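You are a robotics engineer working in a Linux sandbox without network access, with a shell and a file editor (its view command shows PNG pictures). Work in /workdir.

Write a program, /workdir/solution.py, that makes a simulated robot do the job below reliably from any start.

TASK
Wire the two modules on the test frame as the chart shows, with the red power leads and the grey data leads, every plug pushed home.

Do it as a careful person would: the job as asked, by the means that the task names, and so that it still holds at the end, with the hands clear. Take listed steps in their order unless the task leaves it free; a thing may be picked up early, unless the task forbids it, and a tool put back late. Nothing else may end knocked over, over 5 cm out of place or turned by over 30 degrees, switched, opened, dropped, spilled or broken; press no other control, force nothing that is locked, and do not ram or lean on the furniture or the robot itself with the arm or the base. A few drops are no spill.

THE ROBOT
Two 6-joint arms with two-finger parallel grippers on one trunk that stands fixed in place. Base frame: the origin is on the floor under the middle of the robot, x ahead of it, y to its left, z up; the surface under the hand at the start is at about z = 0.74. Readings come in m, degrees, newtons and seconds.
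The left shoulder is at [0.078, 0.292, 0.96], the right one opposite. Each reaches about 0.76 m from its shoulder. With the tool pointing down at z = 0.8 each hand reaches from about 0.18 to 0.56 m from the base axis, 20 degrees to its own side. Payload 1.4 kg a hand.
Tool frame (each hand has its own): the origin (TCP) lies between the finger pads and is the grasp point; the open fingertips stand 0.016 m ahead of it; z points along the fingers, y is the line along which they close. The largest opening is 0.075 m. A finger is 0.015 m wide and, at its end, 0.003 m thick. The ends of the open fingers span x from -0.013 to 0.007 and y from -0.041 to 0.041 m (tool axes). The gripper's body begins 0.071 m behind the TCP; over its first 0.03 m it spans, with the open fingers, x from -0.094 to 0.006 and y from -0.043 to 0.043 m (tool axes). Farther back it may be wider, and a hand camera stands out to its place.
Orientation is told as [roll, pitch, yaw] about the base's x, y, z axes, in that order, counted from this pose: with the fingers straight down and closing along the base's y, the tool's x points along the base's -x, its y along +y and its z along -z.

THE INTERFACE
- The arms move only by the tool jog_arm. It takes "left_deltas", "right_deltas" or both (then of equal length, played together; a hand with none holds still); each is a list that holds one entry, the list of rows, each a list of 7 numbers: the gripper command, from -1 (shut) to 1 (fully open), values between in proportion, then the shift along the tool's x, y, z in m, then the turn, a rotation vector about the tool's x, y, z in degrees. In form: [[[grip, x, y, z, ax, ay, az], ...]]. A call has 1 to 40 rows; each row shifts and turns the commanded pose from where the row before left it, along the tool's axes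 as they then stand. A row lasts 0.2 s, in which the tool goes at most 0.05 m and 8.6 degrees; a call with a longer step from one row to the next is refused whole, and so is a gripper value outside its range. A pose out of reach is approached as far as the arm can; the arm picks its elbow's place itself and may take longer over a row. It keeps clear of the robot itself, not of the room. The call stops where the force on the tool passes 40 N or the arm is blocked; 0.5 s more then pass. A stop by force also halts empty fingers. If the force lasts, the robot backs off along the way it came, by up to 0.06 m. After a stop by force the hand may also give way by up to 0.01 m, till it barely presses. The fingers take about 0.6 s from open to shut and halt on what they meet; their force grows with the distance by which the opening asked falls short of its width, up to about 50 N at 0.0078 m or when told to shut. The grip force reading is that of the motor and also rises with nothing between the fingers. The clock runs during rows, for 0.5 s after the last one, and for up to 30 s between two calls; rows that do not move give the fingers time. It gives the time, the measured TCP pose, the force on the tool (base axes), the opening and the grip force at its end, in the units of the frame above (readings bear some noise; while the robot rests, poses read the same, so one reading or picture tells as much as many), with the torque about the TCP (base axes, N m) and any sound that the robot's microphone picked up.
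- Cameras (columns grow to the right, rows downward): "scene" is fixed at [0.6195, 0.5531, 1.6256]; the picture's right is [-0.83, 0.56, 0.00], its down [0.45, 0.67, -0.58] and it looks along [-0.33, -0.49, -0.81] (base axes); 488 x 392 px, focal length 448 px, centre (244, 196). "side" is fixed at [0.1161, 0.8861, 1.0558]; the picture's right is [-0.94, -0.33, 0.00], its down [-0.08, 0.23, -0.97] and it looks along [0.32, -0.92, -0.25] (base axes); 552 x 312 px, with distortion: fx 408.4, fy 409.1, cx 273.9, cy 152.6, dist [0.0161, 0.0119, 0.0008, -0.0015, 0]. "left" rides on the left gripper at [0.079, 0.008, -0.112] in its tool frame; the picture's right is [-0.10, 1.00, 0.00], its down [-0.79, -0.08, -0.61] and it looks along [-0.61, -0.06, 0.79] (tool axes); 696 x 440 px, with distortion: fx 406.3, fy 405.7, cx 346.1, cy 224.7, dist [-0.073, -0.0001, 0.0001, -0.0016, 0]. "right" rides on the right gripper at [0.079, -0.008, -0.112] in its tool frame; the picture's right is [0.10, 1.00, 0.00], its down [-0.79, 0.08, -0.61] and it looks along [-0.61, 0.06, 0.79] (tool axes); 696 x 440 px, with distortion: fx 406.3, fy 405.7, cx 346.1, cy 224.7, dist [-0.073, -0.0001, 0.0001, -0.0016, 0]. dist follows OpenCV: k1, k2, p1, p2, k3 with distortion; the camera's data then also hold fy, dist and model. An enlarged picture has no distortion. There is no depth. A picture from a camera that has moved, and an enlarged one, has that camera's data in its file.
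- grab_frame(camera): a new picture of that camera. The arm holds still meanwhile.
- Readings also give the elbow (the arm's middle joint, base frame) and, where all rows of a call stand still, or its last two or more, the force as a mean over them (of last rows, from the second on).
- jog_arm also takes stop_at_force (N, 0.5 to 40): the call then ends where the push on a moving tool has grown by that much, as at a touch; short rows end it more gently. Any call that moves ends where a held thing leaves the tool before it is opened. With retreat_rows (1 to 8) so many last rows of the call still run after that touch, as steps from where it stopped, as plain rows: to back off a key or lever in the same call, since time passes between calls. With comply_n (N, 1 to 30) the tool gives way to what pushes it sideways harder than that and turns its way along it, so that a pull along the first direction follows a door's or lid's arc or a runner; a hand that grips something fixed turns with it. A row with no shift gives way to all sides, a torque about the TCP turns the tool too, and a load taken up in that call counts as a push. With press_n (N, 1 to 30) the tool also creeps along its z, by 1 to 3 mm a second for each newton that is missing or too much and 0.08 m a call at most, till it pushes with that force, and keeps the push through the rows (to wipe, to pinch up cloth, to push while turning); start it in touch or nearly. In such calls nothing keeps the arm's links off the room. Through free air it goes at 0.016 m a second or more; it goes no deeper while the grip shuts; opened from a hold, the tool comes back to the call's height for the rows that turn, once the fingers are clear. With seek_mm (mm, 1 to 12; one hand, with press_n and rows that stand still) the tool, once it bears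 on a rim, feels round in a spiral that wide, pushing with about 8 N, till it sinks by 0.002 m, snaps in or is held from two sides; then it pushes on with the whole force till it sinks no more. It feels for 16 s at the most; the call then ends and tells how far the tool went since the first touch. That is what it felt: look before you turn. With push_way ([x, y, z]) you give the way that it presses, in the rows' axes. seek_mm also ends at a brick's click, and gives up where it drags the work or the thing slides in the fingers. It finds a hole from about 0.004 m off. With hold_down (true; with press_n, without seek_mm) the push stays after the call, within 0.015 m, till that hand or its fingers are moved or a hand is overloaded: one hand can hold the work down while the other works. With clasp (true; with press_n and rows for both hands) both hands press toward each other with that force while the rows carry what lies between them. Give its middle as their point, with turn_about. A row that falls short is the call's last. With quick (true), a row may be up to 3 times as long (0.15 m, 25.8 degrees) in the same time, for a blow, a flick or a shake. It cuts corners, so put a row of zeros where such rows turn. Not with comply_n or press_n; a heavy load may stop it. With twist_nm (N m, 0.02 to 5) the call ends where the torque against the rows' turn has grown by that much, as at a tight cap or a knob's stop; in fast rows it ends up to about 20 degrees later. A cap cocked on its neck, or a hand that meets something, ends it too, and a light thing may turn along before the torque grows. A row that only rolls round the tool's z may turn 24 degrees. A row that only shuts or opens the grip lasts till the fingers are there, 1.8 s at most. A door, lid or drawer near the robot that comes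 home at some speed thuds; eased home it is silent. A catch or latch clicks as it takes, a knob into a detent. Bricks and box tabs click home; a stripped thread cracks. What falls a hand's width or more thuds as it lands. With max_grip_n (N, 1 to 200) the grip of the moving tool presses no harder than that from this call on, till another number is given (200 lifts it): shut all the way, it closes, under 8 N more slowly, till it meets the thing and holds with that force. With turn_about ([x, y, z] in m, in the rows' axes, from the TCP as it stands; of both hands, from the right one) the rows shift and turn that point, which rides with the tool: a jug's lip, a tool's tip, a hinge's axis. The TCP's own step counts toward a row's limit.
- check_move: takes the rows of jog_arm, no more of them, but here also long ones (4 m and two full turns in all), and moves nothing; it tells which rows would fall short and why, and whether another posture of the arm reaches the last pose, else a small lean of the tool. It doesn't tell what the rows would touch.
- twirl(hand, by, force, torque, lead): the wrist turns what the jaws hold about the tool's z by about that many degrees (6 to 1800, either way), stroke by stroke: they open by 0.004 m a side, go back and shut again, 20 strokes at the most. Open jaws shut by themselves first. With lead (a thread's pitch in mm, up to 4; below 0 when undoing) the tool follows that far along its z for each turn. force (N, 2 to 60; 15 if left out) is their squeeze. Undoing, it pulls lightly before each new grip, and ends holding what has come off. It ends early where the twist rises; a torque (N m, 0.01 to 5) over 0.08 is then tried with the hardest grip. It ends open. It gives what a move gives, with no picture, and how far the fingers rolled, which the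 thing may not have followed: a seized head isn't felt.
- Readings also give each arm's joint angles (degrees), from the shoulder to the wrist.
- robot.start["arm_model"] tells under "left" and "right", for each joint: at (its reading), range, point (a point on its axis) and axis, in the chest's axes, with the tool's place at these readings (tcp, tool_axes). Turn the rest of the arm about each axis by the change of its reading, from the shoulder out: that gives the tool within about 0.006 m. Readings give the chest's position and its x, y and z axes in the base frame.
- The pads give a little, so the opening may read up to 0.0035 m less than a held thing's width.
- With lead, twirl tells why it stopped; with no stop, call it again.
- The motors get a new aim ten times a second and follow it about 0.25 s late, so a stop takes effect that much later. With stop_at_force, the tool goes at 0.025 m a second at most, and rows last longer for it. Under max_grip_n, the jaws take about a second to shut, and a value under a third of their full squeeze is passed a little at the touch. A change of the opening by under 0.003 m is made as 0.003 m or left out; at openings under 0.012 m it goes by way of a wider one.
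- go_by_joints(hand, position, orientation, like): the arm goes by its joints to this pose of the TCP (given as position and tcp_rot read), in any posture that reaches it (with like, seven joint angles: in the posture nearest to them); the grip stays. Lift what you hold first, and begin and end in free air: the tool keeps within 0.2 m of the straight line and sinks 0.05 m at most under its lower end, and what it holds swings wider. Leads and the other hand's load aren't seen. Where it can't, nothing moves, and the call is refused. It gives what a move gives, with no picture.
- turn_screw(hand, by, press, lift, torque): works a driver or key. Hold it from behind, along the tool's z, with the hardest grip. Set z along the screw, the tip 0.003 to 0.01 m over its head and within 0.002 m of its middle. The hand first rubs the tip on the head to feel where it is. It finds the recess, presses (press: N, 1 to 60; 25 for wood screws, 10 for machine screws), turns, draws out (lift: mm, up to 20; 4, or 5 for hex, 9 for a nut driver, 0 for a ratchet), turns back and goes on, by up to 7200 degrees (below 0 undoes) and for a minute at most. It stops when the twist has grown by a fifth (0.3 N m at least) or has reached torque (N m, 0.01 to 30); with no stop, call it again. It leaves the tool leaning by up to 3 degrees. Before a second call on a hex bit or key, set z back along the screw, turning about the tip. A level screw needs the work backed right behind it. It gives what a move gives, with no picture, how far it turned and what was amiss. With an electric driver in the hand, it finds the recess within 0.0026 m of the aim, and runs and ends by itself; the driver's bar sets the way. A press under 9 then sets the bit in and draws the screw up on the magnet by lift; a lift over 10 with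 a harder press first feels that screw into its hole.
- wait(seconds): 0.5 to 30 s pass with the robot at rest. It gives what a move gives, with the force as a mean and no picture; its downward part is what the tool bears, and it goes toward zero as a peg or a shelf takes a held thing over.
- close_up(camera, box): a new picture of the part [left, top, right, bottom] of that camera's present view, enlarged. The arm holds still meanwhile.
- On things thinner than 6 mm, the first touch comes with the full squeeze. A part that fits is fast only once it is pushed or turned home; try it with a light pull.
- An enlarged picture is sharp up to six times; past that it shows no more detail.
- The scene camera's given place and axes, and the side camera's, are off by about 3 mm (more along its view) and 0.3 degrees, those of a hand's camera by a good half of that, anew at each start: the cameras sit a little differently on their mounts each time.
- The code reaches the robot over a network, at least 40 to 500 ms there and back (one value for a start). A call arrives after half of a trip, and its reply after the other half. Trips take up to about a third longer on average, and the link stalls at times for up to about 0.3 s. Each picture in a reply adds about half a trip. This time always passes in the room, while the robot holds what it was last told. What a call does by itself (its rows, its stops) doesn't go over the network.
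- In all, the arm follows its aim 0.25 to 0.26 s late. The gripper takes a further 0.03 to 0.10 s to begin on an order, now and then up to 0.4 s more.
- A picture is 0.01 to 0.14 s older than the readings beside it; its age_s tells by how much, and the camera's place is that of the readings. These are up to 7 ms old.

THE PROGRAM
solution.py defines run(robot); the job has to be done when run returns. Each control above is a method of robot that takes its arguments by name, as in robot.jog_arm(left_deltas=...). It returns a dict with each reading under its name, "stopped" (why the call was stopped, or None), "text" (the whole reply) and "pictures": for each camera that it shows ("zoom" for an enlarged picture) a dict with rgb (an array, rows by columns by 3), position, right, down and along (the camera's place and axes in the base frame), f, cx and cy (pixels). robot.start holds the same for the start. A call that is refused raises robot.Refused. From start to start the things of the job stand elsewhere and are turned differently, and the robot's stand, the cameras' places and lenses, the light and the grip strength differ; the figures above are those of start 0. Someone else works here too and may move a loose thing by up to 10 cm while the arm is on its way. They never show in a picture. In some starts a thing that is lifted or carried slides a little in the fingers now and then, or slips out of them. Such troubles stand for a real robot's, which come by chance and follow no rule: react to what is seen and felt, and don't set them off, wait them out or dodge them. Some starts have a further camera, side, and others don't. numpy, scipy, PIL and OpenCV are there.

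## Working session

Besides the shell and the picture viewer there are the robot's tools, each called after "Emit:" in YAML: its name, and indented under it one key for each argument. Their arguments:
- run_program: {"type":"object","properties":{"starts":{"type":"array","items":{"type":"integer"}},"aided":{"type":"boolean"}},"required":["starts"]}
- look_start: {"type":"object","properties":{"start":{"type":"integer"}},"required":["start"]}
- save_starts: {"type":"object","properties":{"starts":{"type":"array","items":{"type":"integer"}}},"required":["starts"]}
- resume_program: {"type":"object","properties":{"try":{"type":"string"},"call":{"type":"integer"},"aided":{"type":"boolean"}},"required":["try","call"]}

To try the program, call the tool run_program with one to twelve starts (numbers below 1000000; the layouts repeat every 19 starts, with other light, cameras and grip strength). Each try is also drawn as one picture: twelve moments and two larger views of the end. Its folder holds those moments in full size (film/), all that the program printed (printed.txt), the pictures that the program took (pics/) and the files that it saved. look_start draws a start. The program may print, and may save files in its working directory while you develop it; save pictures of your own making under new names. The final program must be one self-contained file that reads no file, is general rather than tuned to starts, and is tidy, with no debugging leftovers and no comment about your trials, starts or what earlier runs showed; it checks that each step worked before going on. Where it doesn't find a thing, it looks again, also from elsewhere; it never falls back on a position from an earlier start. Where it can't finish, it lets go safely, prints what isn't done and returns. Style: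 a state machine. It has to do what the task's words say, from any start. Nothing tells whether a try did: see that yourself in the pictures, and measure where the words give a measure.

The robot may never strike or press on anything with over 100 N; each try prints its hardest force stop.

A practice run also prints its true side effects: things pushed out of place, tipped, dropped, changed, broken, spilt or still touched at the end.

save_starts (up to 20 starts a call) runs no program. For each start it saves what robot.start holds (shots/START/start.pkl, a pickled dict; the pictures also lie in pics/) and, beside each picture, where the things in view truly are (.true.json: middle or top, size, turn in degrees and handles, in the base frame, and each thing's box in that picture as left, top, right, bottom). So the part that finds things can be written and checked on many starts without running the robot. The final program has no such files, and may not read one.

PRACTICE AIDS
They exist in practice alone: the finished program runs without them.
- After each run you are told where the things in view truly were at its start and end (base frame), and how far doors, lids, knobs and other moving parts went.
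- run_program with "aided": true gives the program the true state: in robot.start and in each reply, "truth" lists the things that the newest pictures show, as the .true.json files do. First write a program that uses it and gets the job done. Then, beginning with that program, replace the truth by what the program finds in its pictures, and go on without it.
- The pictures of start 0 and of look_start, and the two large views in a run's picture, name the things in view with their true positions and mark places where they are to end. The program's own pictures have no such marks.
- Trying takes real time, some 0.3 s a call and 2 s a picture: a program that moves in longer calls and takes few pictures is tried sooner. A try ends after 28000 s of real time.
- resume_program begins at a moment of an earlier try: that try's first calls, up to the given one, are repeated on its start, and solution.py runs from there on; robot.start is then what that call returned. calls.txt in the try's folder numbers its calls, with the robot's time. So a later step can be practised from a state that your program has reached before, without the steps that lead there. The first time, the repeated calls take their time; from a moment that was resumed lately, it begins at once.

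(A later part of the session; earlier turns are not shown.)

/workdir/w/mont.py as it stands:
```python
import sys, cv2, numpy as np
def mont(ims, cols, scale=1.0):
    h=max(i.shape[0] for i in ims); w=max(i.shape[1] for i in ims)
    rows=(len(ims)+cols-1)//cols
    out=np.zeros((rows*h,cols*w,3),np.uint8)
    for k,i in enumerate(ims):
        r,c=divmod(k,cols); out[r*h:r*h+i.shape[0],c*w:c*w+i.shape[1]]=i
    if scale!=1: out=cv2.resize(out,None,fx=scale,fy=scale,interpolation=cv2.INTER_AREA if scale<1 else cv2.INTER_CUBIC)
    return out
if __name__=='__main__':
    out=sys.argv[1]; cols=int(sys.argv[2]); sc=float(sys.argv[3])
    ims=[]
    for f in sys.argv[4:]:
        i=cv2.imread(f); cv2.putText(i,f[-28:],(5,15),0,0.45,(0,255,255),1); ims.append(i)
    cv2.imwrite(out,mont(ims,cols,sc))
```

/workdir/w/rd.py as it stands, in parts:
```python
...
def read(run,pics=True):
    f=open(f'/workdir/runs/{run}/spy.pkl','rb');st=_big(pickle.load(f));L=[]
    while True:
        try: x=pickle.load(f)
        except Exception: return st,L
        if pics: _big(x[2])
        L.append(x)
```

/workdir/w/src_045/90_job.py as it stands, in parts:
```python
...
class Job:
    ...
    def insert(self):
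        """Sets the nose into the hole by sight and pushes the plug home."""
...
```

View /workdir/w/a.png

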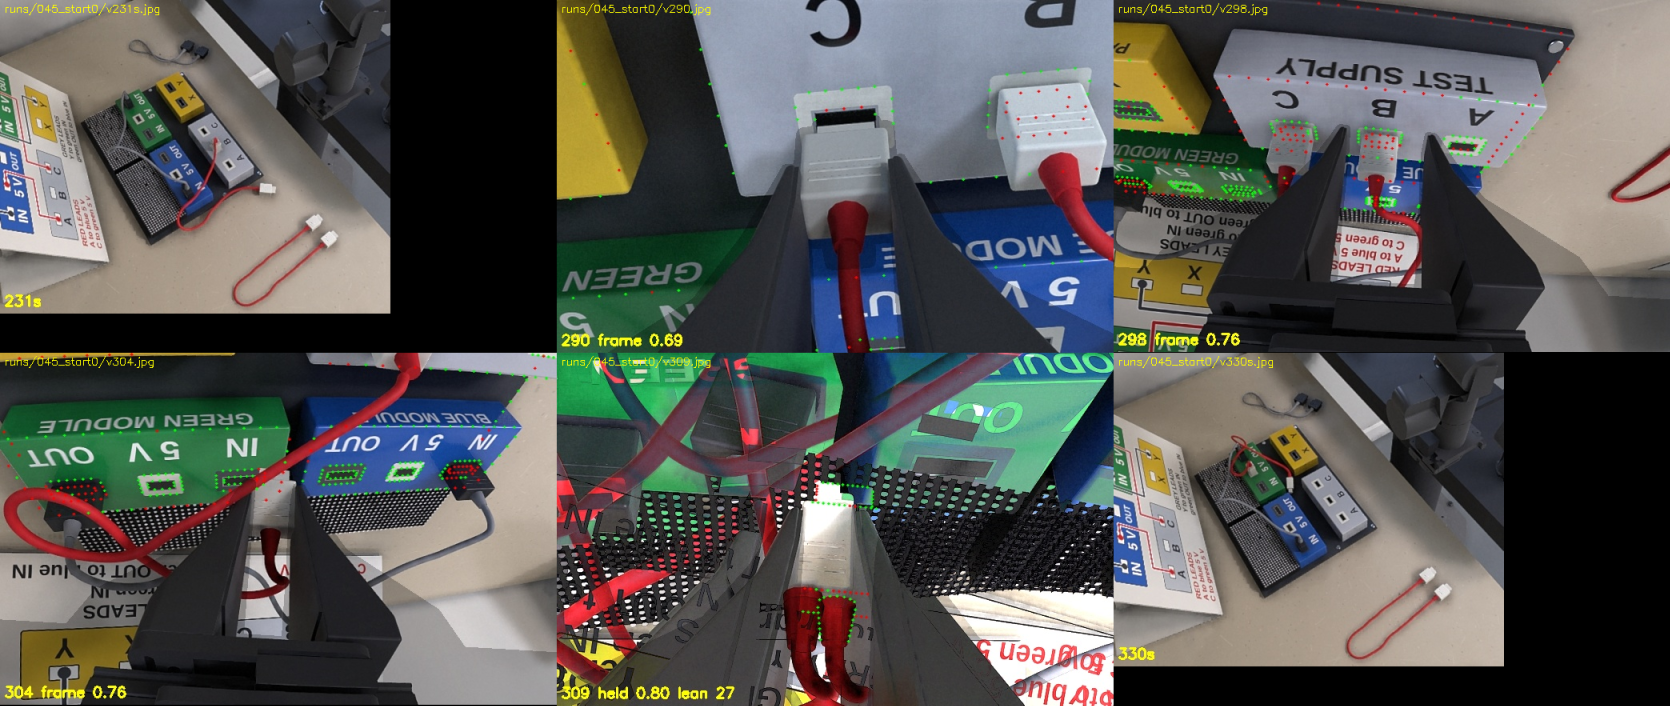

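```bash
cd /workdir; R=runs/045_start13; ls $R | grep '^v[456]' | tr '\n' ' '; awk -F'[][]' '$2>=431 && $2<=621' $R/log.txt | grep -v frame | cut -c1-170 | head -120
```

```text
v415.jpg v420.jpg v423.jpg v426.jpg v429.jpg v434.jpg v435.jpg v436.jpg v437s.jpg v439.jpg v448.jpg v450.jpg v455.jpg v457.jpg v476.jpg v481.jpg v484.jpg v487.jpg v490.jpg v492.jpg v496.jpg v499.jpg v502.jpg v505.jpg v509.jpg v510.jpg v511s.jpg v513.jpg v515.jpg v520.jpg v522.jpg v538.jpg v543.jpg v545.jpg v558.jpg v563.jpg v566.jpg v569.jpg v572.jpg v575.jpg v577.jpg v581.jpg v584.jpg v587.jpg v590.jpg v592.jpg v596.jpg v599.jpg v602.jpg v605.jpg v607.jpg v611.jpg v614.jpg v617.jpg v620.jpg v622s.jpg [431] choose left A
[431] choose left A
[431] survey left A
[434]   spots [[-13, -285], [26, -327], [137, -175], [90, -175]] 0.4s
[435]   plug [  -3.1 -281.8    6.4] [-148.5    4.2   -0.2] 0.92 103 1.0s true d[ 0.7 -0.6  0.6] yaw 32 tilt 86
[435]   plug [  -3.1 -281.8    6.4] [-148.5    4.3   -0.2] 0.91 102 0.2s true d[ 0.7 -0.6  0.6] yaw 32 tilt 86
[436]   plug [  22.4 -313.    13.4] [-114.2    4.1   39. ] 0.92 109 0.8s true d[ 0.2 -0.5  0.6] yaw 62 tilt 86
[436]   plug [  22.4 -313.    13.3] [-114.6    3.1   39.2] 0.96 131 0.1s true d[ 0.2 -0.4  0.7] yaw 62 tilt 86
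[436]   pick [  -3.1 -281.8    6.4] others [[22.0, -313.0]]
[437] inspect right A
[439]   plug [  -1.5 -280.9    5.4] [-148.7    6.5    0.1] 0.94 111 0.6s true d[-0.9 -1.6  1.6] yaw 32 tilt 86
[439]   plug [  -1.5 -281.     5.5] [-148.7    6.3    0.2] 0.94 111 0.2s true d[-0.9 -1.5  1.5] yaw 32 tilt 86
[439]   grasp None 0.1s
[439] slide right A
[439]   slide (array([23. , 19.3,  0. ]), array([ 0., -5.,  0.])) 0.1s
[446] inspect right A
[448]   plug [  11.4 -267.6    4.7] [-157.3    2.3   -1.7] 0.95 111 0.6s true d[-0.8 -3.9  1.3] yaw 23 tilt 90
[448]   plug [  11.3 -267.7    4.9] [-157.2    2.1   -1.9] 0.95 111 0.1s true d[-0.8 -3.8  1.1] yaw 23 tilt 90
[448]   grasp (0, 20, 4.5, -2) 0.0s
[448] take right A
[450]   plug [  11.  -269.4    5.1] [-157.2    0.    -0.5] 0.96 108 0.2s true d[-0.4 -2.1  0.9] yaw 23 tilt 90
[450]   grasp (0, 15, 4.5, 0) 0.0s
[455]   plug [  11.6 -270.5   28.8] [-153.1   -4.3   -0.2] 0.95 92 0.3s true d[-0.  -1.9  0.2] yaw 27 tilt 95
[455]   held lean 79.4 [ 7.5 -0.5 13.1] open 25.9
[455] assign right A
[455] pivot right Y
[474] present right Y
[481]   plug [  -1.2 -122.    70.2] [  24.8   81.  -154.5] 0.88 74 0.2s true d[-3.3 -1.5  2.8] yaw 0 tilt 10
[481]   held lean 14.0 [-6.   0.  19.2] open 25.2
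[481] insert right Y
[484]   miss [-0.1  0.2 -0.1  0.4  0.6 -9.6] [0.3 0.5 2.1]
[487]   miss [ -0.1  -0.1   0.   -1.2   0.5 -12.4] [ 0.1 -0.2  0.8]
[488]   jog  [-1.5 -0.9 28.4] 25.2  
[489]   jog  [-4.1 -2.4 16.7] 25.2  
[490]   miss [ 0.2 -1.7 -0.1 -4.5  0.9 -5.7] [-4.1 -2.4 16.7]
[491]   jog  [-4.5 -2.  18.2] 25.0  stopped in row 8 (right hand): the force on the tool passed its limit at 44 N (the readings are from after the stop); the commanded po
[492]   miss [ 0.2 -1.8 -0.2 -4.5  0.9 -5.7] [-4.5 -2.  18.2]
[496]   miss [  0.2   0.5  -0.   -0.1  -1.  -11.5] [-5.3 -2.1  0.9]
[499]   miss [ -0.   -0.5   0.1  -2.4  -0.5 -10.9] [-0.5 -0.3  0.8]
[502]   miss [ -0.1  -0.1   0.   -1.2  -0.3 -12. ] [-0.1  0.6  0.6]
[503]   jog  [ 1.6  0.5 22.1] 25.0 snap 
[505]   miss [ 0.3 -0.5  0.  -2.4 -0.1  1.9] [0.5 1.  5.6]
[505] release right Y
[507] choose right Y
[507] survey right Y
[509]   spots [[63, -304], [152, -177], [89, -177]] 0.4s
[510]   plug [  65.  -297.     4.4] [-94.8   3.2   1.3] 0.92 125 0.8s true d[-0.4 -1.4  2.6] yaw 85 tilt 87
[510]   plug [  64.7 -297.     5. ] [-94.9   3.    1.2] 0.92 126 0.1s true d[-0.1 -1.4  2. ] yaw 85 tilt 87
[510]   pick [  64.7 -297.     5. ] others []
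[511] inspect right Y
[513]   plug [  65.1 -295.8    5.3] [-94.7   4.3  -0.9] 0.78 92 0.7s true d[-0.5 -2.6  1.7] yaw 85 tilt 87
[513]   plug [  65.6 -295.1    3.9] [-94.2   5.3   2.2] 0.63 74 0.1s true d[-1.  -3.3  3.1] yaw 85 tilt 87
[513]   plug [  65.  -295.9    5.4] [-94.9   4.2  -0.8] 0.82 96 1.6s true d[-0.4 -2.6  1.6] yaw 85 tilt 87
[513]   plug [  65.3 -295.5    4.7] [-94.4   4.8  -0.1] 0.70 83 0.2s true d[-0.7 -3.   2.3] yaw 85 tilt 87
[513]   grasp (0, 35, 4.5, 0) 0.0s
[513] take right Y
[515]   plug [  64.2 -295.4    6.4] [-94.9   3.9  -0.9] 0.98 129 0.2s true d[ 0.4 -2.1  0.6] yaw 85 tilt 89
[515]   grasp (0, 35, 4.5, -1) 0.0s
[520]   plug [  70.9 -289.3   31.1] [-95.7   5.2  -1.6] 0.35 37 0.3s true d[-2.3  3.8 -1.1] yaw 85 tilt 95
[520]   held lean 53.5 [ 0.7 -3.2 13. ] open 25.2
[520]   plug [  67.7 -285.1   21.2] [-93.8 -43.   -2.3] 0.66 48 0.3s true d[ 0.9 -0.4  8.8] yaw 85 tilt 95
[520]   held lean 101.7 [-7.8  0.  19.4] open 25.2
[520] assign right Y
[520] pivot right green IN
[523]   jog  [-3.6 -5.7 14.6] 25.2  
[524]   jog {'max_grip_n': 4} [-4.7 -5.8 14.9] 25.7  
[525]   jog  [-7.3 -9.2 26.7] 25.7  
[526]   jog  [ -4.1 -14.2  23.7] 25.7  
[527]   jog  [ -0.5 -13.3  23.4] 25.7  
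[528]   jog  [  1.5 -15.5  19. ] 25.7  
[529]   jog  [  4.1 -15.7  10.3] 25.7  
[530]   jog  [  5.3 -13.3   9.4] 25.7  
[531]   jog  [  4.1 -12.4   6.9] 25.7  
[532]   jog  [  2.3 -12.7   9.1] 25.7  
[533]   jog  [12.5 -7.   3.5] 25.7  
[534]   jog  [ -1.4 -15.3  19.3] 25.9  
[535]   jog {'max_grip_n': 200} [  7.7 -13.1  19.8] 25.2  
[536] present right green IN
[543]   plug [ 90.9 -30.2  76.3] [   2.2   77.2 -176.4] 0.93 85 0.2s true d[-9.4 -2.2  0.7] yaw 0 tilt 17
[543]   held lean 46.5 [-14.3   0.9  17.8] open 25.0
[543] pivot right green IN
[549]   jog  [ 4.1  2.  10.4] 25.9  
[550]   jog  [ 5.2  2.8 15.7] 25.9  
[551]   jog  [ 0.2 -0.1 17.8] 25.9  
[552]   jog  [ 4.3  0.3 20. ] 25.9  
[553]   jog  [ 2.9 -0.7 22.1] 25.9  
[554]   jog  [-2.8 -2.5 10.8] 25.9  
[555]   jog {'max_grip_n': 200} [-0.3  0.  11.4] 25.2  
[556] present right green IN
[563]   plug [ 97.2 -33.   72.5] [ -0.3  75.1 178.1] 0.74 70 0.2s true d[-7.7 -2.4  1.5] yaw 1 tilt 14
[563]   held lean 40.6 [-14.2   0.8  14.9] open 25.2
[563]   plug [101.6 -33.   70.8] [-175.7   78.4    2.7] 0.78 56 0.2s true d[-12.2  -2.4   3.2] yaw 1 tilt 14
[563]   held lean 67.0 [-15.4   0.7  19.5] open 25.2
[563] insert right green IN
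[566]   miss [ -0.    0.3  -0.2  -1.2   1.7 -10.8] [ 1.9  1.6 -0.1]
[569]   miss [ -0.2  -0.2  -0.2  -1.3   1.6 -12.5] [-5.8 -4.1  1.2]
[572]   miss [ -0.1  -0.1  -0.2   0.3   0.3 -11.7] [-2.8 -0.3  0.8]
[573]   jog  [-2.9  1.3 28.5] 25.2  
[574]   jog  [-9.1 -1.7 15.8] 25.2  
[575]   miss [ 0.5 -1.1  0.   0.2  0.3 -6.5] [-9.1 -1.7 15.8]
[576]   jog  [-6.6 -3.1 11.6] 25.0  stopped in row 9 (right hand): the force on the tool passed its limit at 45 N (the readings are from after the stop); the commanded po
[577]   miss [-0.4 -2.6  0.3 -6.3  2.9 -6.7] [-6.6 -3.1 11.6]
[581]   miss [ 0.8  1.3 -0.5  4.2 -2.8 -7.3] [-2.1 -1.4 -0.2]
[584]   miss [ -0.1  -0.8   0.7  -4.2   0.1 -11.2] [-1.6 -2.3  0.7]
[587]   miss [ -0.2  -0.4  -0.   -2.6   0.1 -12.2] [-4.  -3.5  1.5]
[588]   jog  [ 2.2  1.7 29.9] 25.0  
[589]   jog  [-10.6  -3.8  14.7] 25.0  
[590]   miss [ 0.6 -1.4 -0.2 -2.8  0.2 -6.6] [-10.6  -3.8  14.7]
[591]   jog  [-5.8 -2.7 12.6] 25.0  stopped in row 10 (right hand): the force on the tool passed its limit at 49 N (the readings are from after the stop); the commanded p
[592]   miss [  0.3  -3.5   0.5 -10.1   1.4  -6.8] [-5.8 -2.7 12.6]
[596]   miss [ 1.   1.4 -0.6  4.6 -1.6 -6.8] [-1.2  0.3  0.9]
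[599]   miss [ -0.7  -0.9   0.5  -4.1   1.  -11.2] [ 0.1  0.  -0.3]
[602]   miss [ -0.2  -0.3   0.2  -3.    0.7 -11.9] [ 0.5  0.8 -1.8]
[603]   jog  [-2.  -0.6 26.8] 25.0  
[604]   jog  [-10.2  -4.4  16.4] 25.0  
[605]   miss [ 0.7 -1.  -0.3 -3.4  1.1 -6.5] [-10.2  -4.4  16.4]
[606]   jog  [-5.8 -2.2 12.1] 25.0  stopped in row 8 (right hand): the force on the tool passed its limit at 44 N (the readings are from after the stop); the commanded po
[607]   miss [ 0.1 -3.  -0.1 -9.5  2.2 -6.7] [-5.8 -2.2 12.1]
[611]   miss [ 0.3  1.6 -0.2  4.6 -1.8 -7.7] [-4.3 -2.8  0.2]
[614]   miss [ -0.3  -1.4   0.1  -5.6   0.8 -12.3] [-0.6 -0.7  0.3]
```

```bash
cd /workdir; R=runs/045_start13; python3 w/mont.py w/a.png 3 0.8 $R/v515.jpg $R/v520.jpg $R/v543.jpg $R/v563.jpg $R/v575.jpg $R/v605.jpg
```

```text
(no output)
```

View /workdir/w/a.png

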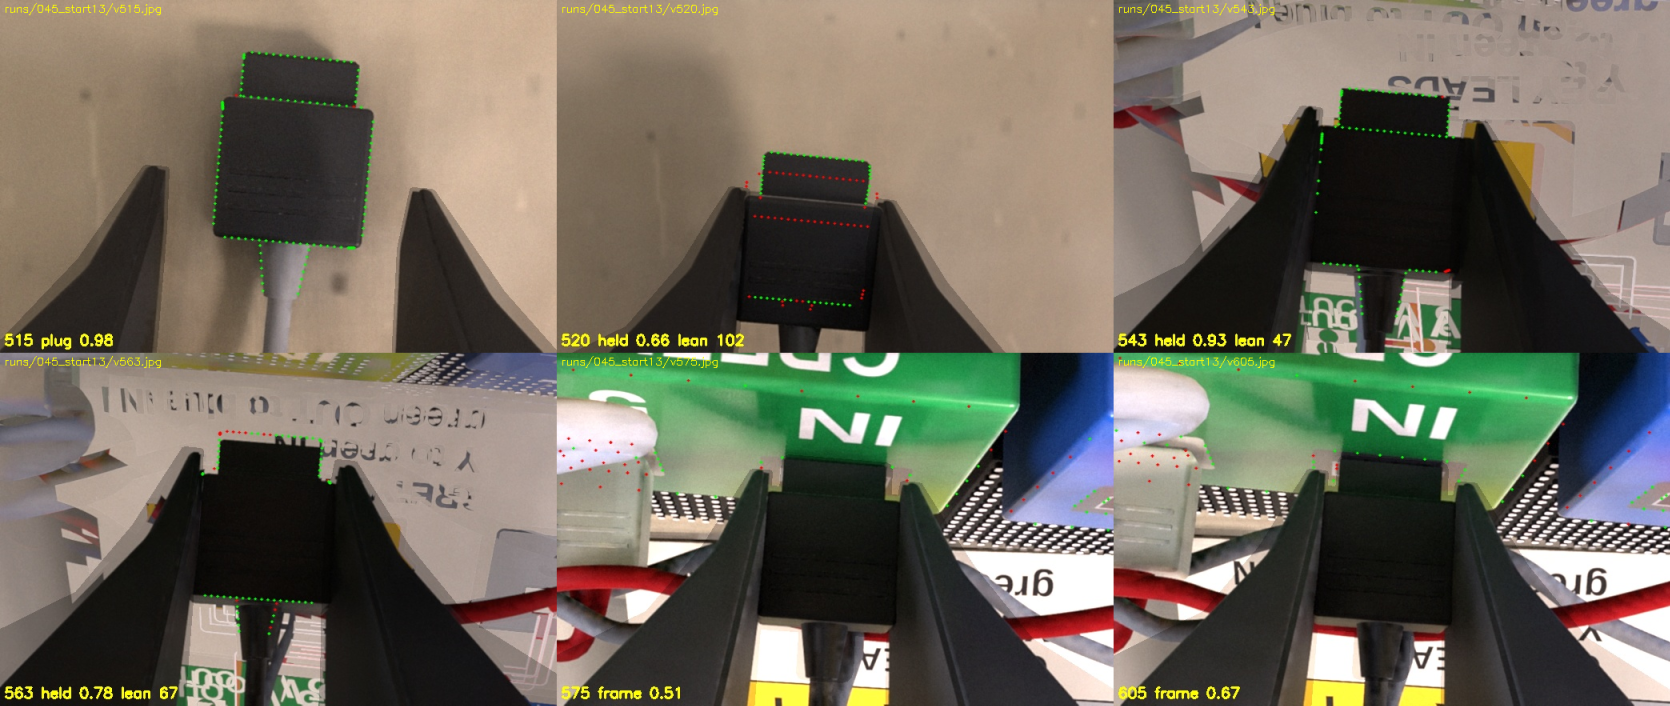

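```bash
cd /workdir; cat w/rd.py; cat w/t16.py | head -40; cat > w/e.py <<'EOF'
import sys;sys.path.insert(0,'/workdir/w')
from t16 import *
import glob
for d in sorted(glob.glob('/workdir/runs/%s_start*'%sys.argv[1])):
    run=d.split('/')[-1];st,L=read(run,False)
    T={}
    for n,k,r in L:
        if isinstance(r,dict) and r.get('pictures'):
            last=r.get('truth') or []
    print(run,[(t['name'][:6],np.round(np.array(t['centre'])*1e3).astype(int).tolist(),round(t['yaw']),round(t.get('tilt',0))) for t in last if 'plug' in t['name']])
print(last[:6])
EOF
python3 w/e.py 045 | cut -c1-900
```

```text
import pickle,cv2
def _big(r):
    if isinstance(r,dict):
        for p in (r.get('pictures') or {}).values():
            if p['rgb'].ndim<3: p['rgb']=cv2.imdecode(p['rgb'],1)
    return r
def read(run,pics=True):
    f=open(f'/workdir/runs/{run}/spy.pkl','rb');st=_big(pickle.load(f));L=[]
    while True:
        try: x=pickle.load(f)
        except Exception: return st,L
        if pics: _big(x[2])
        L.append(x)
import sys,pickle;sys.path.insert(0,'/workdir/w')
from lib import *
from rd import read
np.set_printoptions(precision=1,suppress=True,linewidth=200)
def load(run,n):
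    name,d,arms=pickle.load(open('/workdir/runs/%s/state%d.pkl'%(run,n),'rb'));A={}
    for h in HANDS: a=A[h]=Arm.__new__(Arm);a.__dict__=arms[h][2]
    return name,d,A
def rpy(t): return Rotation.from_matrix(t[:3,:3]@np.diag([-1,1,-1.])).as_euler('xyz',degrees=True)
if __name__=='__main__':
    st,L=read('043_start13',False)
    _,d,A=load('043_start13',45);a=A['right']
    print(a.limits.T/DEG, a.errors[:12]/DEG, sv if 0 else '')
    for i in (41,43,45,48,49):
        j=max(k for k in range(i) if L[k][0]=='jog_arm');a.update(L[j][2]);P=a.reading
        print(i+1,'from',P[:3,3]*1e3,rpy(P))
        for row in L[i][1]['right_deltas'][0]:
            P=P@from_step(np.r_[np.array(row[4:])*DEG,row[1:4]]);q,m=a.solve(P,a.joints);print('   ',P[:3,3]*1e3,rpy(P),q/DEG,m/DEG)
            if i>44: pass
        if i==45: break
def view_of(L,A,n,hand):
    "the view of call n (1-based), with arm state A"
    a=A[hand];j=max(k for k in range(n-1) if L[k][0]=='jog_arm');a.update(L[j][2])
    pic=list(L[n-1][2]['pictures'].values())[0];a.reading=given_camera_pose(pic)@inverse(a.given_mount);v=View(pic,a.camera)
    for h in gripper_hulls(a.opening): v.block(apply(a.tool,h),3)
    return v
045_start0 [('power ', [372, 163, 793], -90, 1), ('power ', [472, 122, 789], -90, 1), ('power ', [418, 33, 760], -122, 68), ('power ', [472, -42, 789], -89, 0), ('data p', [473, -90, 790], -89, 2), ('data p', [472, 170, 789], -91, 1), ('data p', [372, -81, 787], -89, 0), ('data p', [472, 6, 789], -90, 1)]
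045_start11 [('power ', [472, 122, 789], -89, 1), ('power ', [372, 163, 793], -90, 0), ('power ', [372, 67, 793], -90, 2), ('power ', [472, -42, 789], -91, 1), ('data p', [473, -90, 789], -90, 2), ('data p', [473, 170, 789], -90, 2), ('data p', [372, -81, 787], -89, 1), ('data p', [471, 8, 815], -91, 7)]
045_start13 [('power ', [422, 113, 793], -90, 1), ('power ', [522, 72, 789], -90, 0), ('power ', [423, 17, 793], -90, 2), ('power ', [523, -92, 790], -90, 4), ('data p', [522, -139, 789], -91, 2), ('data p', [522, 120, 789], -91, 1), ('data p', [422, -130, 789], 91, 2), ('data p', [517, -44, 797], 90, 1)]
045_start15 [('power ', [422, 163, 793], -91, 1), ('power ', [522, 122, 789], -89, 0), ('power ', [422, 66, 793], -90, 2), ('power ', [522, -42, 789], -91, 1), ('data p', [522, 170, 789], -91, 1), ('data p', [522, -90, 789], -91, 0), ('data p', [522, 6, 789], -90, 1)]
045_start16 [('power ', [372, 13, 793], -91, 0), ('power ', [472, -28, 789], -90, 1), ('power ', [297, 58, 749], -100, 88), ('power ', [372, -35, 793], -90, 1), ('data p', [472, -240, 789], -89, 1), ('data p', [472, 19, 789], -91, 2), ('data p', [372, -231, 787], -90, 1), ('data p', [472, -144, 789], -90, 0)]
045_start18 [('power ', [422, 63, 793], -91, 0), ('power ', [522, 22, 789], -91, 0), ('power ', [423, -34, 794], -90, 5), ('power ', [522, -142, 789], -90, 1), ('data p', [523, -190, 789], -90, 3), ('data p', [522, 70, 789], -91, 1), ('data p', [422, -181, 787], -90, 1), ('data p', [457, -195, 780], -90, 32)]
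045_start2 [('power ', [372, 63, 793], -90, 0), ('power ', [472, 22, 789], -89, 0), ('power ', [372, -33, 793], -90, 1), ('power ', [472, -142, 789], -90, 1), ('data p', [372, -181, 787], -89, 1), ('data p', [473, -94, 790], -90, 4), ('data p', [472, -190, 789], -89, 1), ('data p', [472, 70, 789], -91, 1)]
045_start5 [('power ', [322, 113, 793], -90, 0), ('power ', [422, 72, 789], -90, 1), ('power ', [322, 17, 793], -90, 2), ('power ', [422, -92, 789], -90, 1), ('data p', [423, -140, 789], -90, 2), ('data p', [423, 120, 789], -91, 2), ('data p', [322, -131, 787], -90, 0), ('data p', [422, -44, 789], -90, 0)]
045_start6 [('power ', [422, 63, 793], -90, 1), ('power ', [522, 22, 789], -90, 0), ('power ', [422, -33, 793], -90, 2), ('power ', [523, -142, 789], -91, 2), ('data p', [522, -190, 789], -89, 1), ('data p', [522, 70, 789], -91, 1), ('data p', [422, -181, 787], -89, 1), ('data p', [523, -94, 789], -90, 2)]
045_start8 [('power ', [322, 163, 793], -90, 1), ('power ', [422, 122, 789], -90, 1), ('power ', [323, 68, 795], -90, 3), ('power ', [423, -41, 790], -90, 3), ('data p', [201, -146, 746], -106, 90), ('data p', [193, -188, 746], -109, 90), ('data p', [322, -81, 787], -90, 1), ('data p', [361, -98, 815], -89, 44)]
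[{'name': 'red power lead', 'centre': [0.41, 0.186, 0.873], 'corners': [[0.323, 0.163, 0.812], [0.422, 0.122, 0.813], [0.455, 0.218, 0.916], [0.439, 0.253, 0.908]], 'top_z': 0.92}, {'name': 'power plug', 'centre': [0.322, 0.163, 0.793], 'size': [0.02, 0.013, 0.042], 'yaw': -90.0, 'tilt': 1, 'foot_top_z': [0.772, 0.814]}, {'name': 'power plug', 'centre': [0.422, 0.122, 0.789], 'size': [0.02, 0.013, 0.042], 'yaw': -90.0, 'tilt': 1, 'foot_top_z': [0.768, 0.81]}, {'name': 'red power lead', 'centre': [0.348, -0.033, 0.845], 'corners': [[0.3, -0.088, 0.868], [0.414, -0.065, 0.809], [0.423, -0.04, 0.814], [0.324, 0.068, 0.814]], 'top_z': 0.884}, {'name': 'power plug', 'centre': [0.323, 0.068, 0.795], 'size': [0.02, 0.013, 0.042], 'yaw': -90.0, 'tilt': 3, 'foot_top_z': [0.774, 0.817]}, {'name': 'power plug', 'centre': [0.423, -0.041, 0.79], 'size': [0.02, 0.013, 0.042], 'yaw': -90.0, 'tilt': 3, 
```

```bash
cd /workdir; cat > w/e2.py <<'EOF'
import sys;sys.path.insert(0,'/workdir/w')
from t16 import *
def hist(run,xy,a,b):
    st,L=read(run,False);prev=None
    for i,(n,k,r) in enumerate(L,1):
        if a<=i<=b and isinstance(r,dict) and r.get('pictures'):
            T=[t for t in r.get('truth') or [] if 'plug' in t['name'] and np.hypot(t['centre'][0]*1e3-xy[0],t['centre'][1]*1e3-xy[1])<xy[2]]
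            cur=[(np.round(np.array(t['centre'])*1e3).astype(int).tolist(),round(t['yaw']),round(t.get('tilt',0))) for t in T]
            if cur and cur!=prev: print(run,i,cur);prev=cur
hist('045_start13',(422,-130,10),480,630)
hist('045_start8',(323,68,10),380,630)
hist('045_start18',(423,-34,10),280,630)
hist('045_start13',(440,-280,110),0,450)
EOF
python3 w/e2.py | cut -c1-200
```

```text
045_start13 481 [([417, -131, 813], 90, 10)]
045_start13 484 [([419, -131, 799], 90, 0)]
045_start13 487 [([421, -131, 802], 90, 1)]
045_start13 490 [([423, -130, 795], 90, 3)]
045_start13 496 [([420, -132, 801], 90, 0)]
045_start13 499 [([422, -132, 800], 90, 1)]
045_start13 502 [([421, -132, 801], 90, 1)]
045_start13 505 [([422, -131, 787], 90, 1)]
045_start13 520 [([422, -131, 787], 90, 0)]
045_start13 522 [([422, -130, 788], 90, 5)]
045_start13 538 [([423, -129, 789], 90, 7)]
045_start13 545 [([423, -130, 789], 90, 5)]
045_start13 558 [([423, -132, 789], 90, 2)]
045_start13 561 [([423, -131, 789], 91, 2)]
045_start13 581 [([422, -131, 789], 91, 2)]
045_start13 611 [([422, -130, 789], 91, 2)]
045_start8 380 [([323, 66, 801], -91, 2)]
045_start8 383 [([325, 66, 802], -90, 2)]
045_start8 385 [([325, 67, 801], -90, 2)]
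045_start8 393 [([324, 66, 816], -90, 2)]
045_start8 396 [([323, 66, 801], -90, 2)]
045_start8 399 [([323, 67, 804], -90, 2)]
045_start8 402 [([323, 66, 804], -90, 2)]
045_start8 405 [([322, 67, 793], -91, 2)]
045_start8 410 [([322, 67, 793], -90, 1)]
045_start8 416 [([322, 66, 794], -90, 4)]
045_start8 424 [([323, 66, 794], -90, 4)]
045_start8 454 [([323, 65, 795], -90, 7)]
045_start8 590 [([323, 66, 795], -91, 5)]
045_start8 591 [([323, 66, 795], -91, 4)]
045_start8 595 [([323, 66, 795], -90, 4)]
045_start8 598 [([323, 67, 795], -90, 3)]
045_start8 604 [([323, 68, 795], -90, 4)]
045_start8 608 [([323, 68, 795], -90, 3)]
045_start18 293 [([418, -34, 815], -90, 16)]
045_start18 296 [([420, -32, 806], -90, 2)]
045_start18 299 [([421, -33, 805], -90, 3)]
045_start18 302 [([421, -33, 793], -90, 2)]
045_start18 313 [([423, -34, 794], -90, 6)]
045_start18 396 [([423, -34, 794], -90, 5)]
045_start13 3 [([502, -219, 747], -96, 90), ([492, -266, 747], -99, 88), ([480, -316, 746], -58, 90), ([503, -351, 746], -61, 90)]
045_start13 48 [([501, -217, 768], -96, 90), ([492, -266, 747], -99, 88), ([479, -316, 746], -58, 90), ([503, -351, 746], -61, 90)]
045_start13 50 [([451, -267, 748], -72, 85), ([479, -316, 746], -34, 90), ([516, -337, 746], -29, 90)]
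045_start13 70 [([436, -270, 748], -66, 84), ([480, -316, 746], -29, 90), ([516, -334, 746], -25, 90)]
045_start13 73 [([436, -270, 747], -66, 87), ([480, -316, 746], -29, 90), ([516, -334, 746], -26, 90)]
045_start13 75 [([437, -270, 747], -69, 87), ([480, -315, 746], -31, 90), ([515, -336, 746], -29, 90)]
045_start13 78 [([440, -269, 747], -71, 89), ([481, -315, 746], -35, 90), ([514, -337, 746], -31, 90)]
045_start13 81 [([442, -267, 747], -72, 90), ([481, -314, 746], -36, 90), ([513, -337, 746], -33, 90)]
045_start13 98 [([442, -267, 768], -73, 90), ([481, -314, 746], -37, 90), ([512, -338, 746], -35, 90)]
045_start13 100 [([481, -314, 746], -37, 90), ([511, -339, 746], -38, 90)]
045_start13 119 [([410, -292, 747], 121, 91), ([452, -316, 747], 168, 87)]
045_start13 122 [([410, -292, 747], 121, 92), ([451, -317, 747], 166, 88)]
045_start13 127 [([410, -292, 747], 121, 92), ([450, -317, 747], 166, 88)]
045_start13 130 [([410, -292, 747], 121, 91), ([450, -317, 747], 166, 88)]
045_start13 133 [([410, -292, 747], 121, 90), ([450, -318, 747], 166, 87)]
045_start13 138 [([410, -292, 746], 121, 90), ([450, -318, 747], 165, 87)]
045_start13 144 [([417, -289, 751], 120, 80), ([436, -325, 757], 125, 78)]
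045_start13 145 [([417, -289, 751], 120, 80), ([436, -325, 757], 124, 78)]
045_start13 147 [([417, -289, 751], 120, 80), ([435, -324, 757], 122, 79)]
045_start13 165 [([417, -289, 752], 120, 80), ([434, -324, 757], 116, 78)]
045_start13 169 [([418, -290, 749], 121, 83), ([437, -324, 756], 134, 83)]
045_start13 209 [([419, -290, 749], 121, 84), ([438, -324, 756], 138, 84)]
045_start13 290 [([419, -290, 748], 121, 84), ([438, -324, 756], 139, 84)]
045_start13 292 [([419, -290, 748], 121, 85), ([439, -322, 756], 142, 85)]
045_start13 295 [([419, -290, 748], 122, 84), ([441, -321, 755], 145, 86)]
045_start13 298 [([419, -290, 748], 122, 85), ([440, -321, 755], 145, 86)]
045_start13 307 [([419, -290, 748], 122, 84), ([441, -321, 755], 145, 85)]
045_start13 312 [([419, -290, 747], 122, 86), ([441, -321, 755], 148, 87)]
045_start13 315 [([419, -290, 748], 122, 85), ([443, -320, 755], 150, 86)]
045_start13 318 [([419, -290, 747], 122, 86), ([443, -320, 755], 150, 86)]
045_start13 321 [([419, -290, 748], 122, 85), ([443, -320, 755], 150, 86)]
045_start13 326 [([419, -290, 747], 122, 86), ([445, -321, 754], 152, 86)]
045_start13 355 [([419, -290, 747], 122, 86), ([445, -321, 754], 153, 86)]
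045_start13 372 [([419, -290, 747], 122, 86), ([445, -321, 754], 152, 86)]
045_start13 376 [([419, -290, 747], 122, 86), ([445, -321, 754], 153, 86)]
045_start13 415 [([419, -290, 747], 122, 86), ([444, -321, 754], 152, 86)]
045_start13 448 [([432, -279, 746], 113, 90), ([453, -320, 749], 153, 90)]
```

```bash
cd /workdir; cat w/t17.py; python3 w/t17.py 2>&1 | cut -c1-200 | head -30; cat > w/e3.py <<'EOF'
import sys;sys.path.insert(0,'/workdir/w')
from t16 import *
np.set_printoptions(precision=2)
for run,calls in (('045_start0',(302,303,306,308)),('045_start8',range(412,425)),('045_start8',range(450,456)),('045_start18',range(310,316))):
    st,L=read(run,False)
    for i in calls:
        n,k,r=L[i-1]
        if n!='jog_arm': continue
        h='left' if 'left_deltas' in k else 'right'
        print(run,i,h,r[h+'_position'],r[h+'_tcp_rot'],r[h+'_ft_force'],r[h+'_ft_torque'],r.get('heard'),(r['stopped'] or '')[:100])
EOF
python3 w/e3.py
```

```text
import sys;sys.path.insert(0,'/workdir/w')
from t16 import *
st=pickle.load(open('shots/0/start.pkl','rb'))
for bend in (2,42):
  Arm.LEAST_BEND=bend*DEG
  for fx,fy in ((.32,-.11),(.32,.07),(.42,-.11),(.42,-.05),(.42,.07)):
    F=shift(fx,fy,TABLE_Z);A={h:Arm(h,st) for h in HANDS}
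    print(bend,fx,fy,' '.join('%s:%d/%d'%(s,*(least_lean(A[h],seat(F,s,0))/DEG+.1 for h in HANDS)) for s in SOCKETS if s!='blue OUT'))
2 0.32 -0.11 A:6/6 B:6/6 C:6/6 X:20/6 Y:50/6 blue IN:6/6 blue 5 V:6/6 green IN:28/6 green 5 V:44/6 green OUT:90/6
2 0.32 0.07 A:6/28 B:6/8 C:6/6 X:6/6 Y:6/6 blue IN:6/48 blue 5 V:6/30 green IN:6/6 green 5 V:6/6 green OUT:6/6
2 0.42 -0.11 A:6/6 B:6/6 C:12/6 X:40/6 Y:90/6 blue IN:14/20 blue 5 V:22/14 green IN:48/6 green 5 V:90/6 green OUT:90/6
2 0.42 -0.05 A:6/10 B:6/6 C:6/6 X:20/6 Y:36/6 blue IN:8/32 blue 5 V:12/22 green IN:32/8 green 5 V:44/6 green OUT:58/6
2 0.42 0.07 A:6/46 B:6/28 C:6/16 X:6/6 Y:6/6 blue IN:6/90 blue 5 V:6/50 green IN:12/24 green 5 V:20/16 green OUT:28/10
42 0.32 -0.11 A:6/6 B:6/6 C:6/6 X:32/6 Y:90/6 blue IN:6/6 blue 5 V:6/6 green IN:36/6 green 5 V:54/6 green OUT:90/6
42 0.32 0.07 A:6/42 B:6/18 C:6/6 X:6/6 Y:6/6 blue IN:6/58 blue 5 V:6/40 green IN:6/8 green 5 V:6/6 green OUT:14/6
42 0.42 -0.11 A:6/6 B:8/6 C:20/6 X:50/6 Y:90/6 blue IN:20/26 blue 5 V:28/20 green IN:56/8 green 5 V:90/6 green OUT:90/6
42 0.42 -0.05 A:6/18 B:6/6 C:6/6 X:28/6 Y:46/6 blue IN:14/38 blue 5 V:18/28 green IN:40/12 green 5 V:52/8 green OUT:90/6
42 0.42 0.07 A:6/56 B:6/38 C:6/24 X:6/6 Y:12/6 blue IN:6/90 blue 5 V:6/58 green IN:18/30 green 5 V:26/22 green OUT:34/16
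045_start0 302 right [0.367, 0.1132, 0.8327] [-2.2, -24.8, -0.3] [-0.9, -1.7, -1.7] [0.05, 0.03, 0.0] pop 
045_start0 303 right [0.435, 0.0036, 0.8358] [9.5, -17.6, -3.9] [-5.8, 18.1, -3.4] [-0.02, -0.02, -0.34] None 
045_start0 306 right [0.4445, -0.0188, 0.8215] [5.9, -22.9, -2.5] [-2.3, 12.0, -0.4] [-0.68, -0.44, -0.12] pop 
045_start0 308 right [0.4698, -0.0634, 0.8262] [-10.1, -26.0, 2.8] [-5.2, -3.4, -0.2] [-0.01, -0.02, 0.03] None 
045_start8 412 right [0.3162, 0.118, 0.8076] [1.1, -20.1, -1.9] [-3.9, -4.0, 1.0] [0.01, 0.0, -0.01] None 
045_start8 413 right [0.3167, 0.1184, 0.8071] [1.2, -20.4, -2.0] [-0.1, 2.0, 1.1] [-0.03, 0.03, -0.06] None 
045_start8 414 right [0.317, 0.1188, 0.8348] [1.4, -20.4, -2.0] [-1.7, -4.2, -1.6] [0.03, 0.02, 0.02] pop 
045_start8 415 right [0.4048, -0.0307, 0.8425] [3.5, -19.4, -3.4] [0.8, 6.3, -2.1] [-0.12, -0.09, -0.16] None 
045_start8 418 right [0.3986, -0.0498, 0.8216] [-1.6, -21.5, -0.9] [1.5, 2.6, -0.1] [0.04, 0.1, -0.02] None 
045_start8 420 right [0.4177, -0.0403, 0.8263] [0.3, -21.1, -1.7] [-3.5, -3.4, 0.9] [0.01, -0.07, -0.02] None 
045_start8 422 right [0.42, -0.0406, 0.8135] [0.5, -18.7, -2.4] [1.9, 2.9, 0.6] [-0.05, 0.03, -0.08] None 
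045_start8 423 right [0.4179, -0.0407, 0.8086] [0.3, -18.9, -2.8] [-2.1, -0.6, 0.6] [-0.01, 0.03, 0.0] None 
045_start8 451 right [0.4165, -0.0398, 0.7995] [-0.1, -18.9, -2.3] [-1.8, 0.0, -1.1] [0.0, -0.01, -0.01] None 
045_start8 452 right [0.3778, -0.0408, 0.8262] [-0.8, -17.6, -1.8] [2.6, 1.9, -1.3] [-0.03, 0.01, 0.0] None 
045_start8 453 right [0.3973, 0.0193, 0.9335] [10.5, -16.5, -8.9] [-7.4, -4.0, -11.1] [0.32, -0.28, -0.08] None stopped in row 6 (right hand): the force on the tool passed its limit at 57 N (the readings are from
045_start8 455 right [0.3969, 0.0179, 0.9319] [10.1, -16.7, -8.7] [1.7, 4.4, -5.7] [0.26, -0.2, -0.1] None 
045_start18 310 right [0.4184, 0.0099, 0.8029] [-0.5, -17.5, 1.4] [1.7, 2.0, 1.7] [-0.03, -0.05, -0.01] None 
045_start18 311 right [0.4181, 0.0104, 0.8291] [-0.3, -17.4, 1.4] [1.3, 1.0, -1.9] [0.04, -0.08, -0.01] pop 
045_start18 312 right [0.5057, -0.1431, 0.8399] [0.6, -17.2, 1.4] [3.1, 0.3, -0.3] [0.08, 0.0, 0.01] None 
045_start18 315 right [0.4963, -0.1459, 0.8182] [-0.1, -18.1, 1.3] [6.7, 2.9, -1.6] [0.05, 0.08, -0.02] None 
```

```bash
cd /workdir; R=runs/045_start8; ls $R | grep '^v4[0-6]' | tr '\n' ' '; python3 w/mont.py w/a.png 3 0.8 $R/v410.jpg $R/v416.jpg $R/v424.jpg $R/v454s.jpg runs/045_start18/v307.jpg runs/045_start18/v313.jpg
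```

```text
v402.jpg v405.jpg v410.jpg v416.jpg v421.jpg v424.jpg v427.jpg v430.jpg v434.jpg v437.jpg v441.jpg v444.jpg v447.jpg v450.jpg v454s.jpg v460.jpg v461.jpg v462.jpg v463s.jpg v465.jpg v467.jpg 
```

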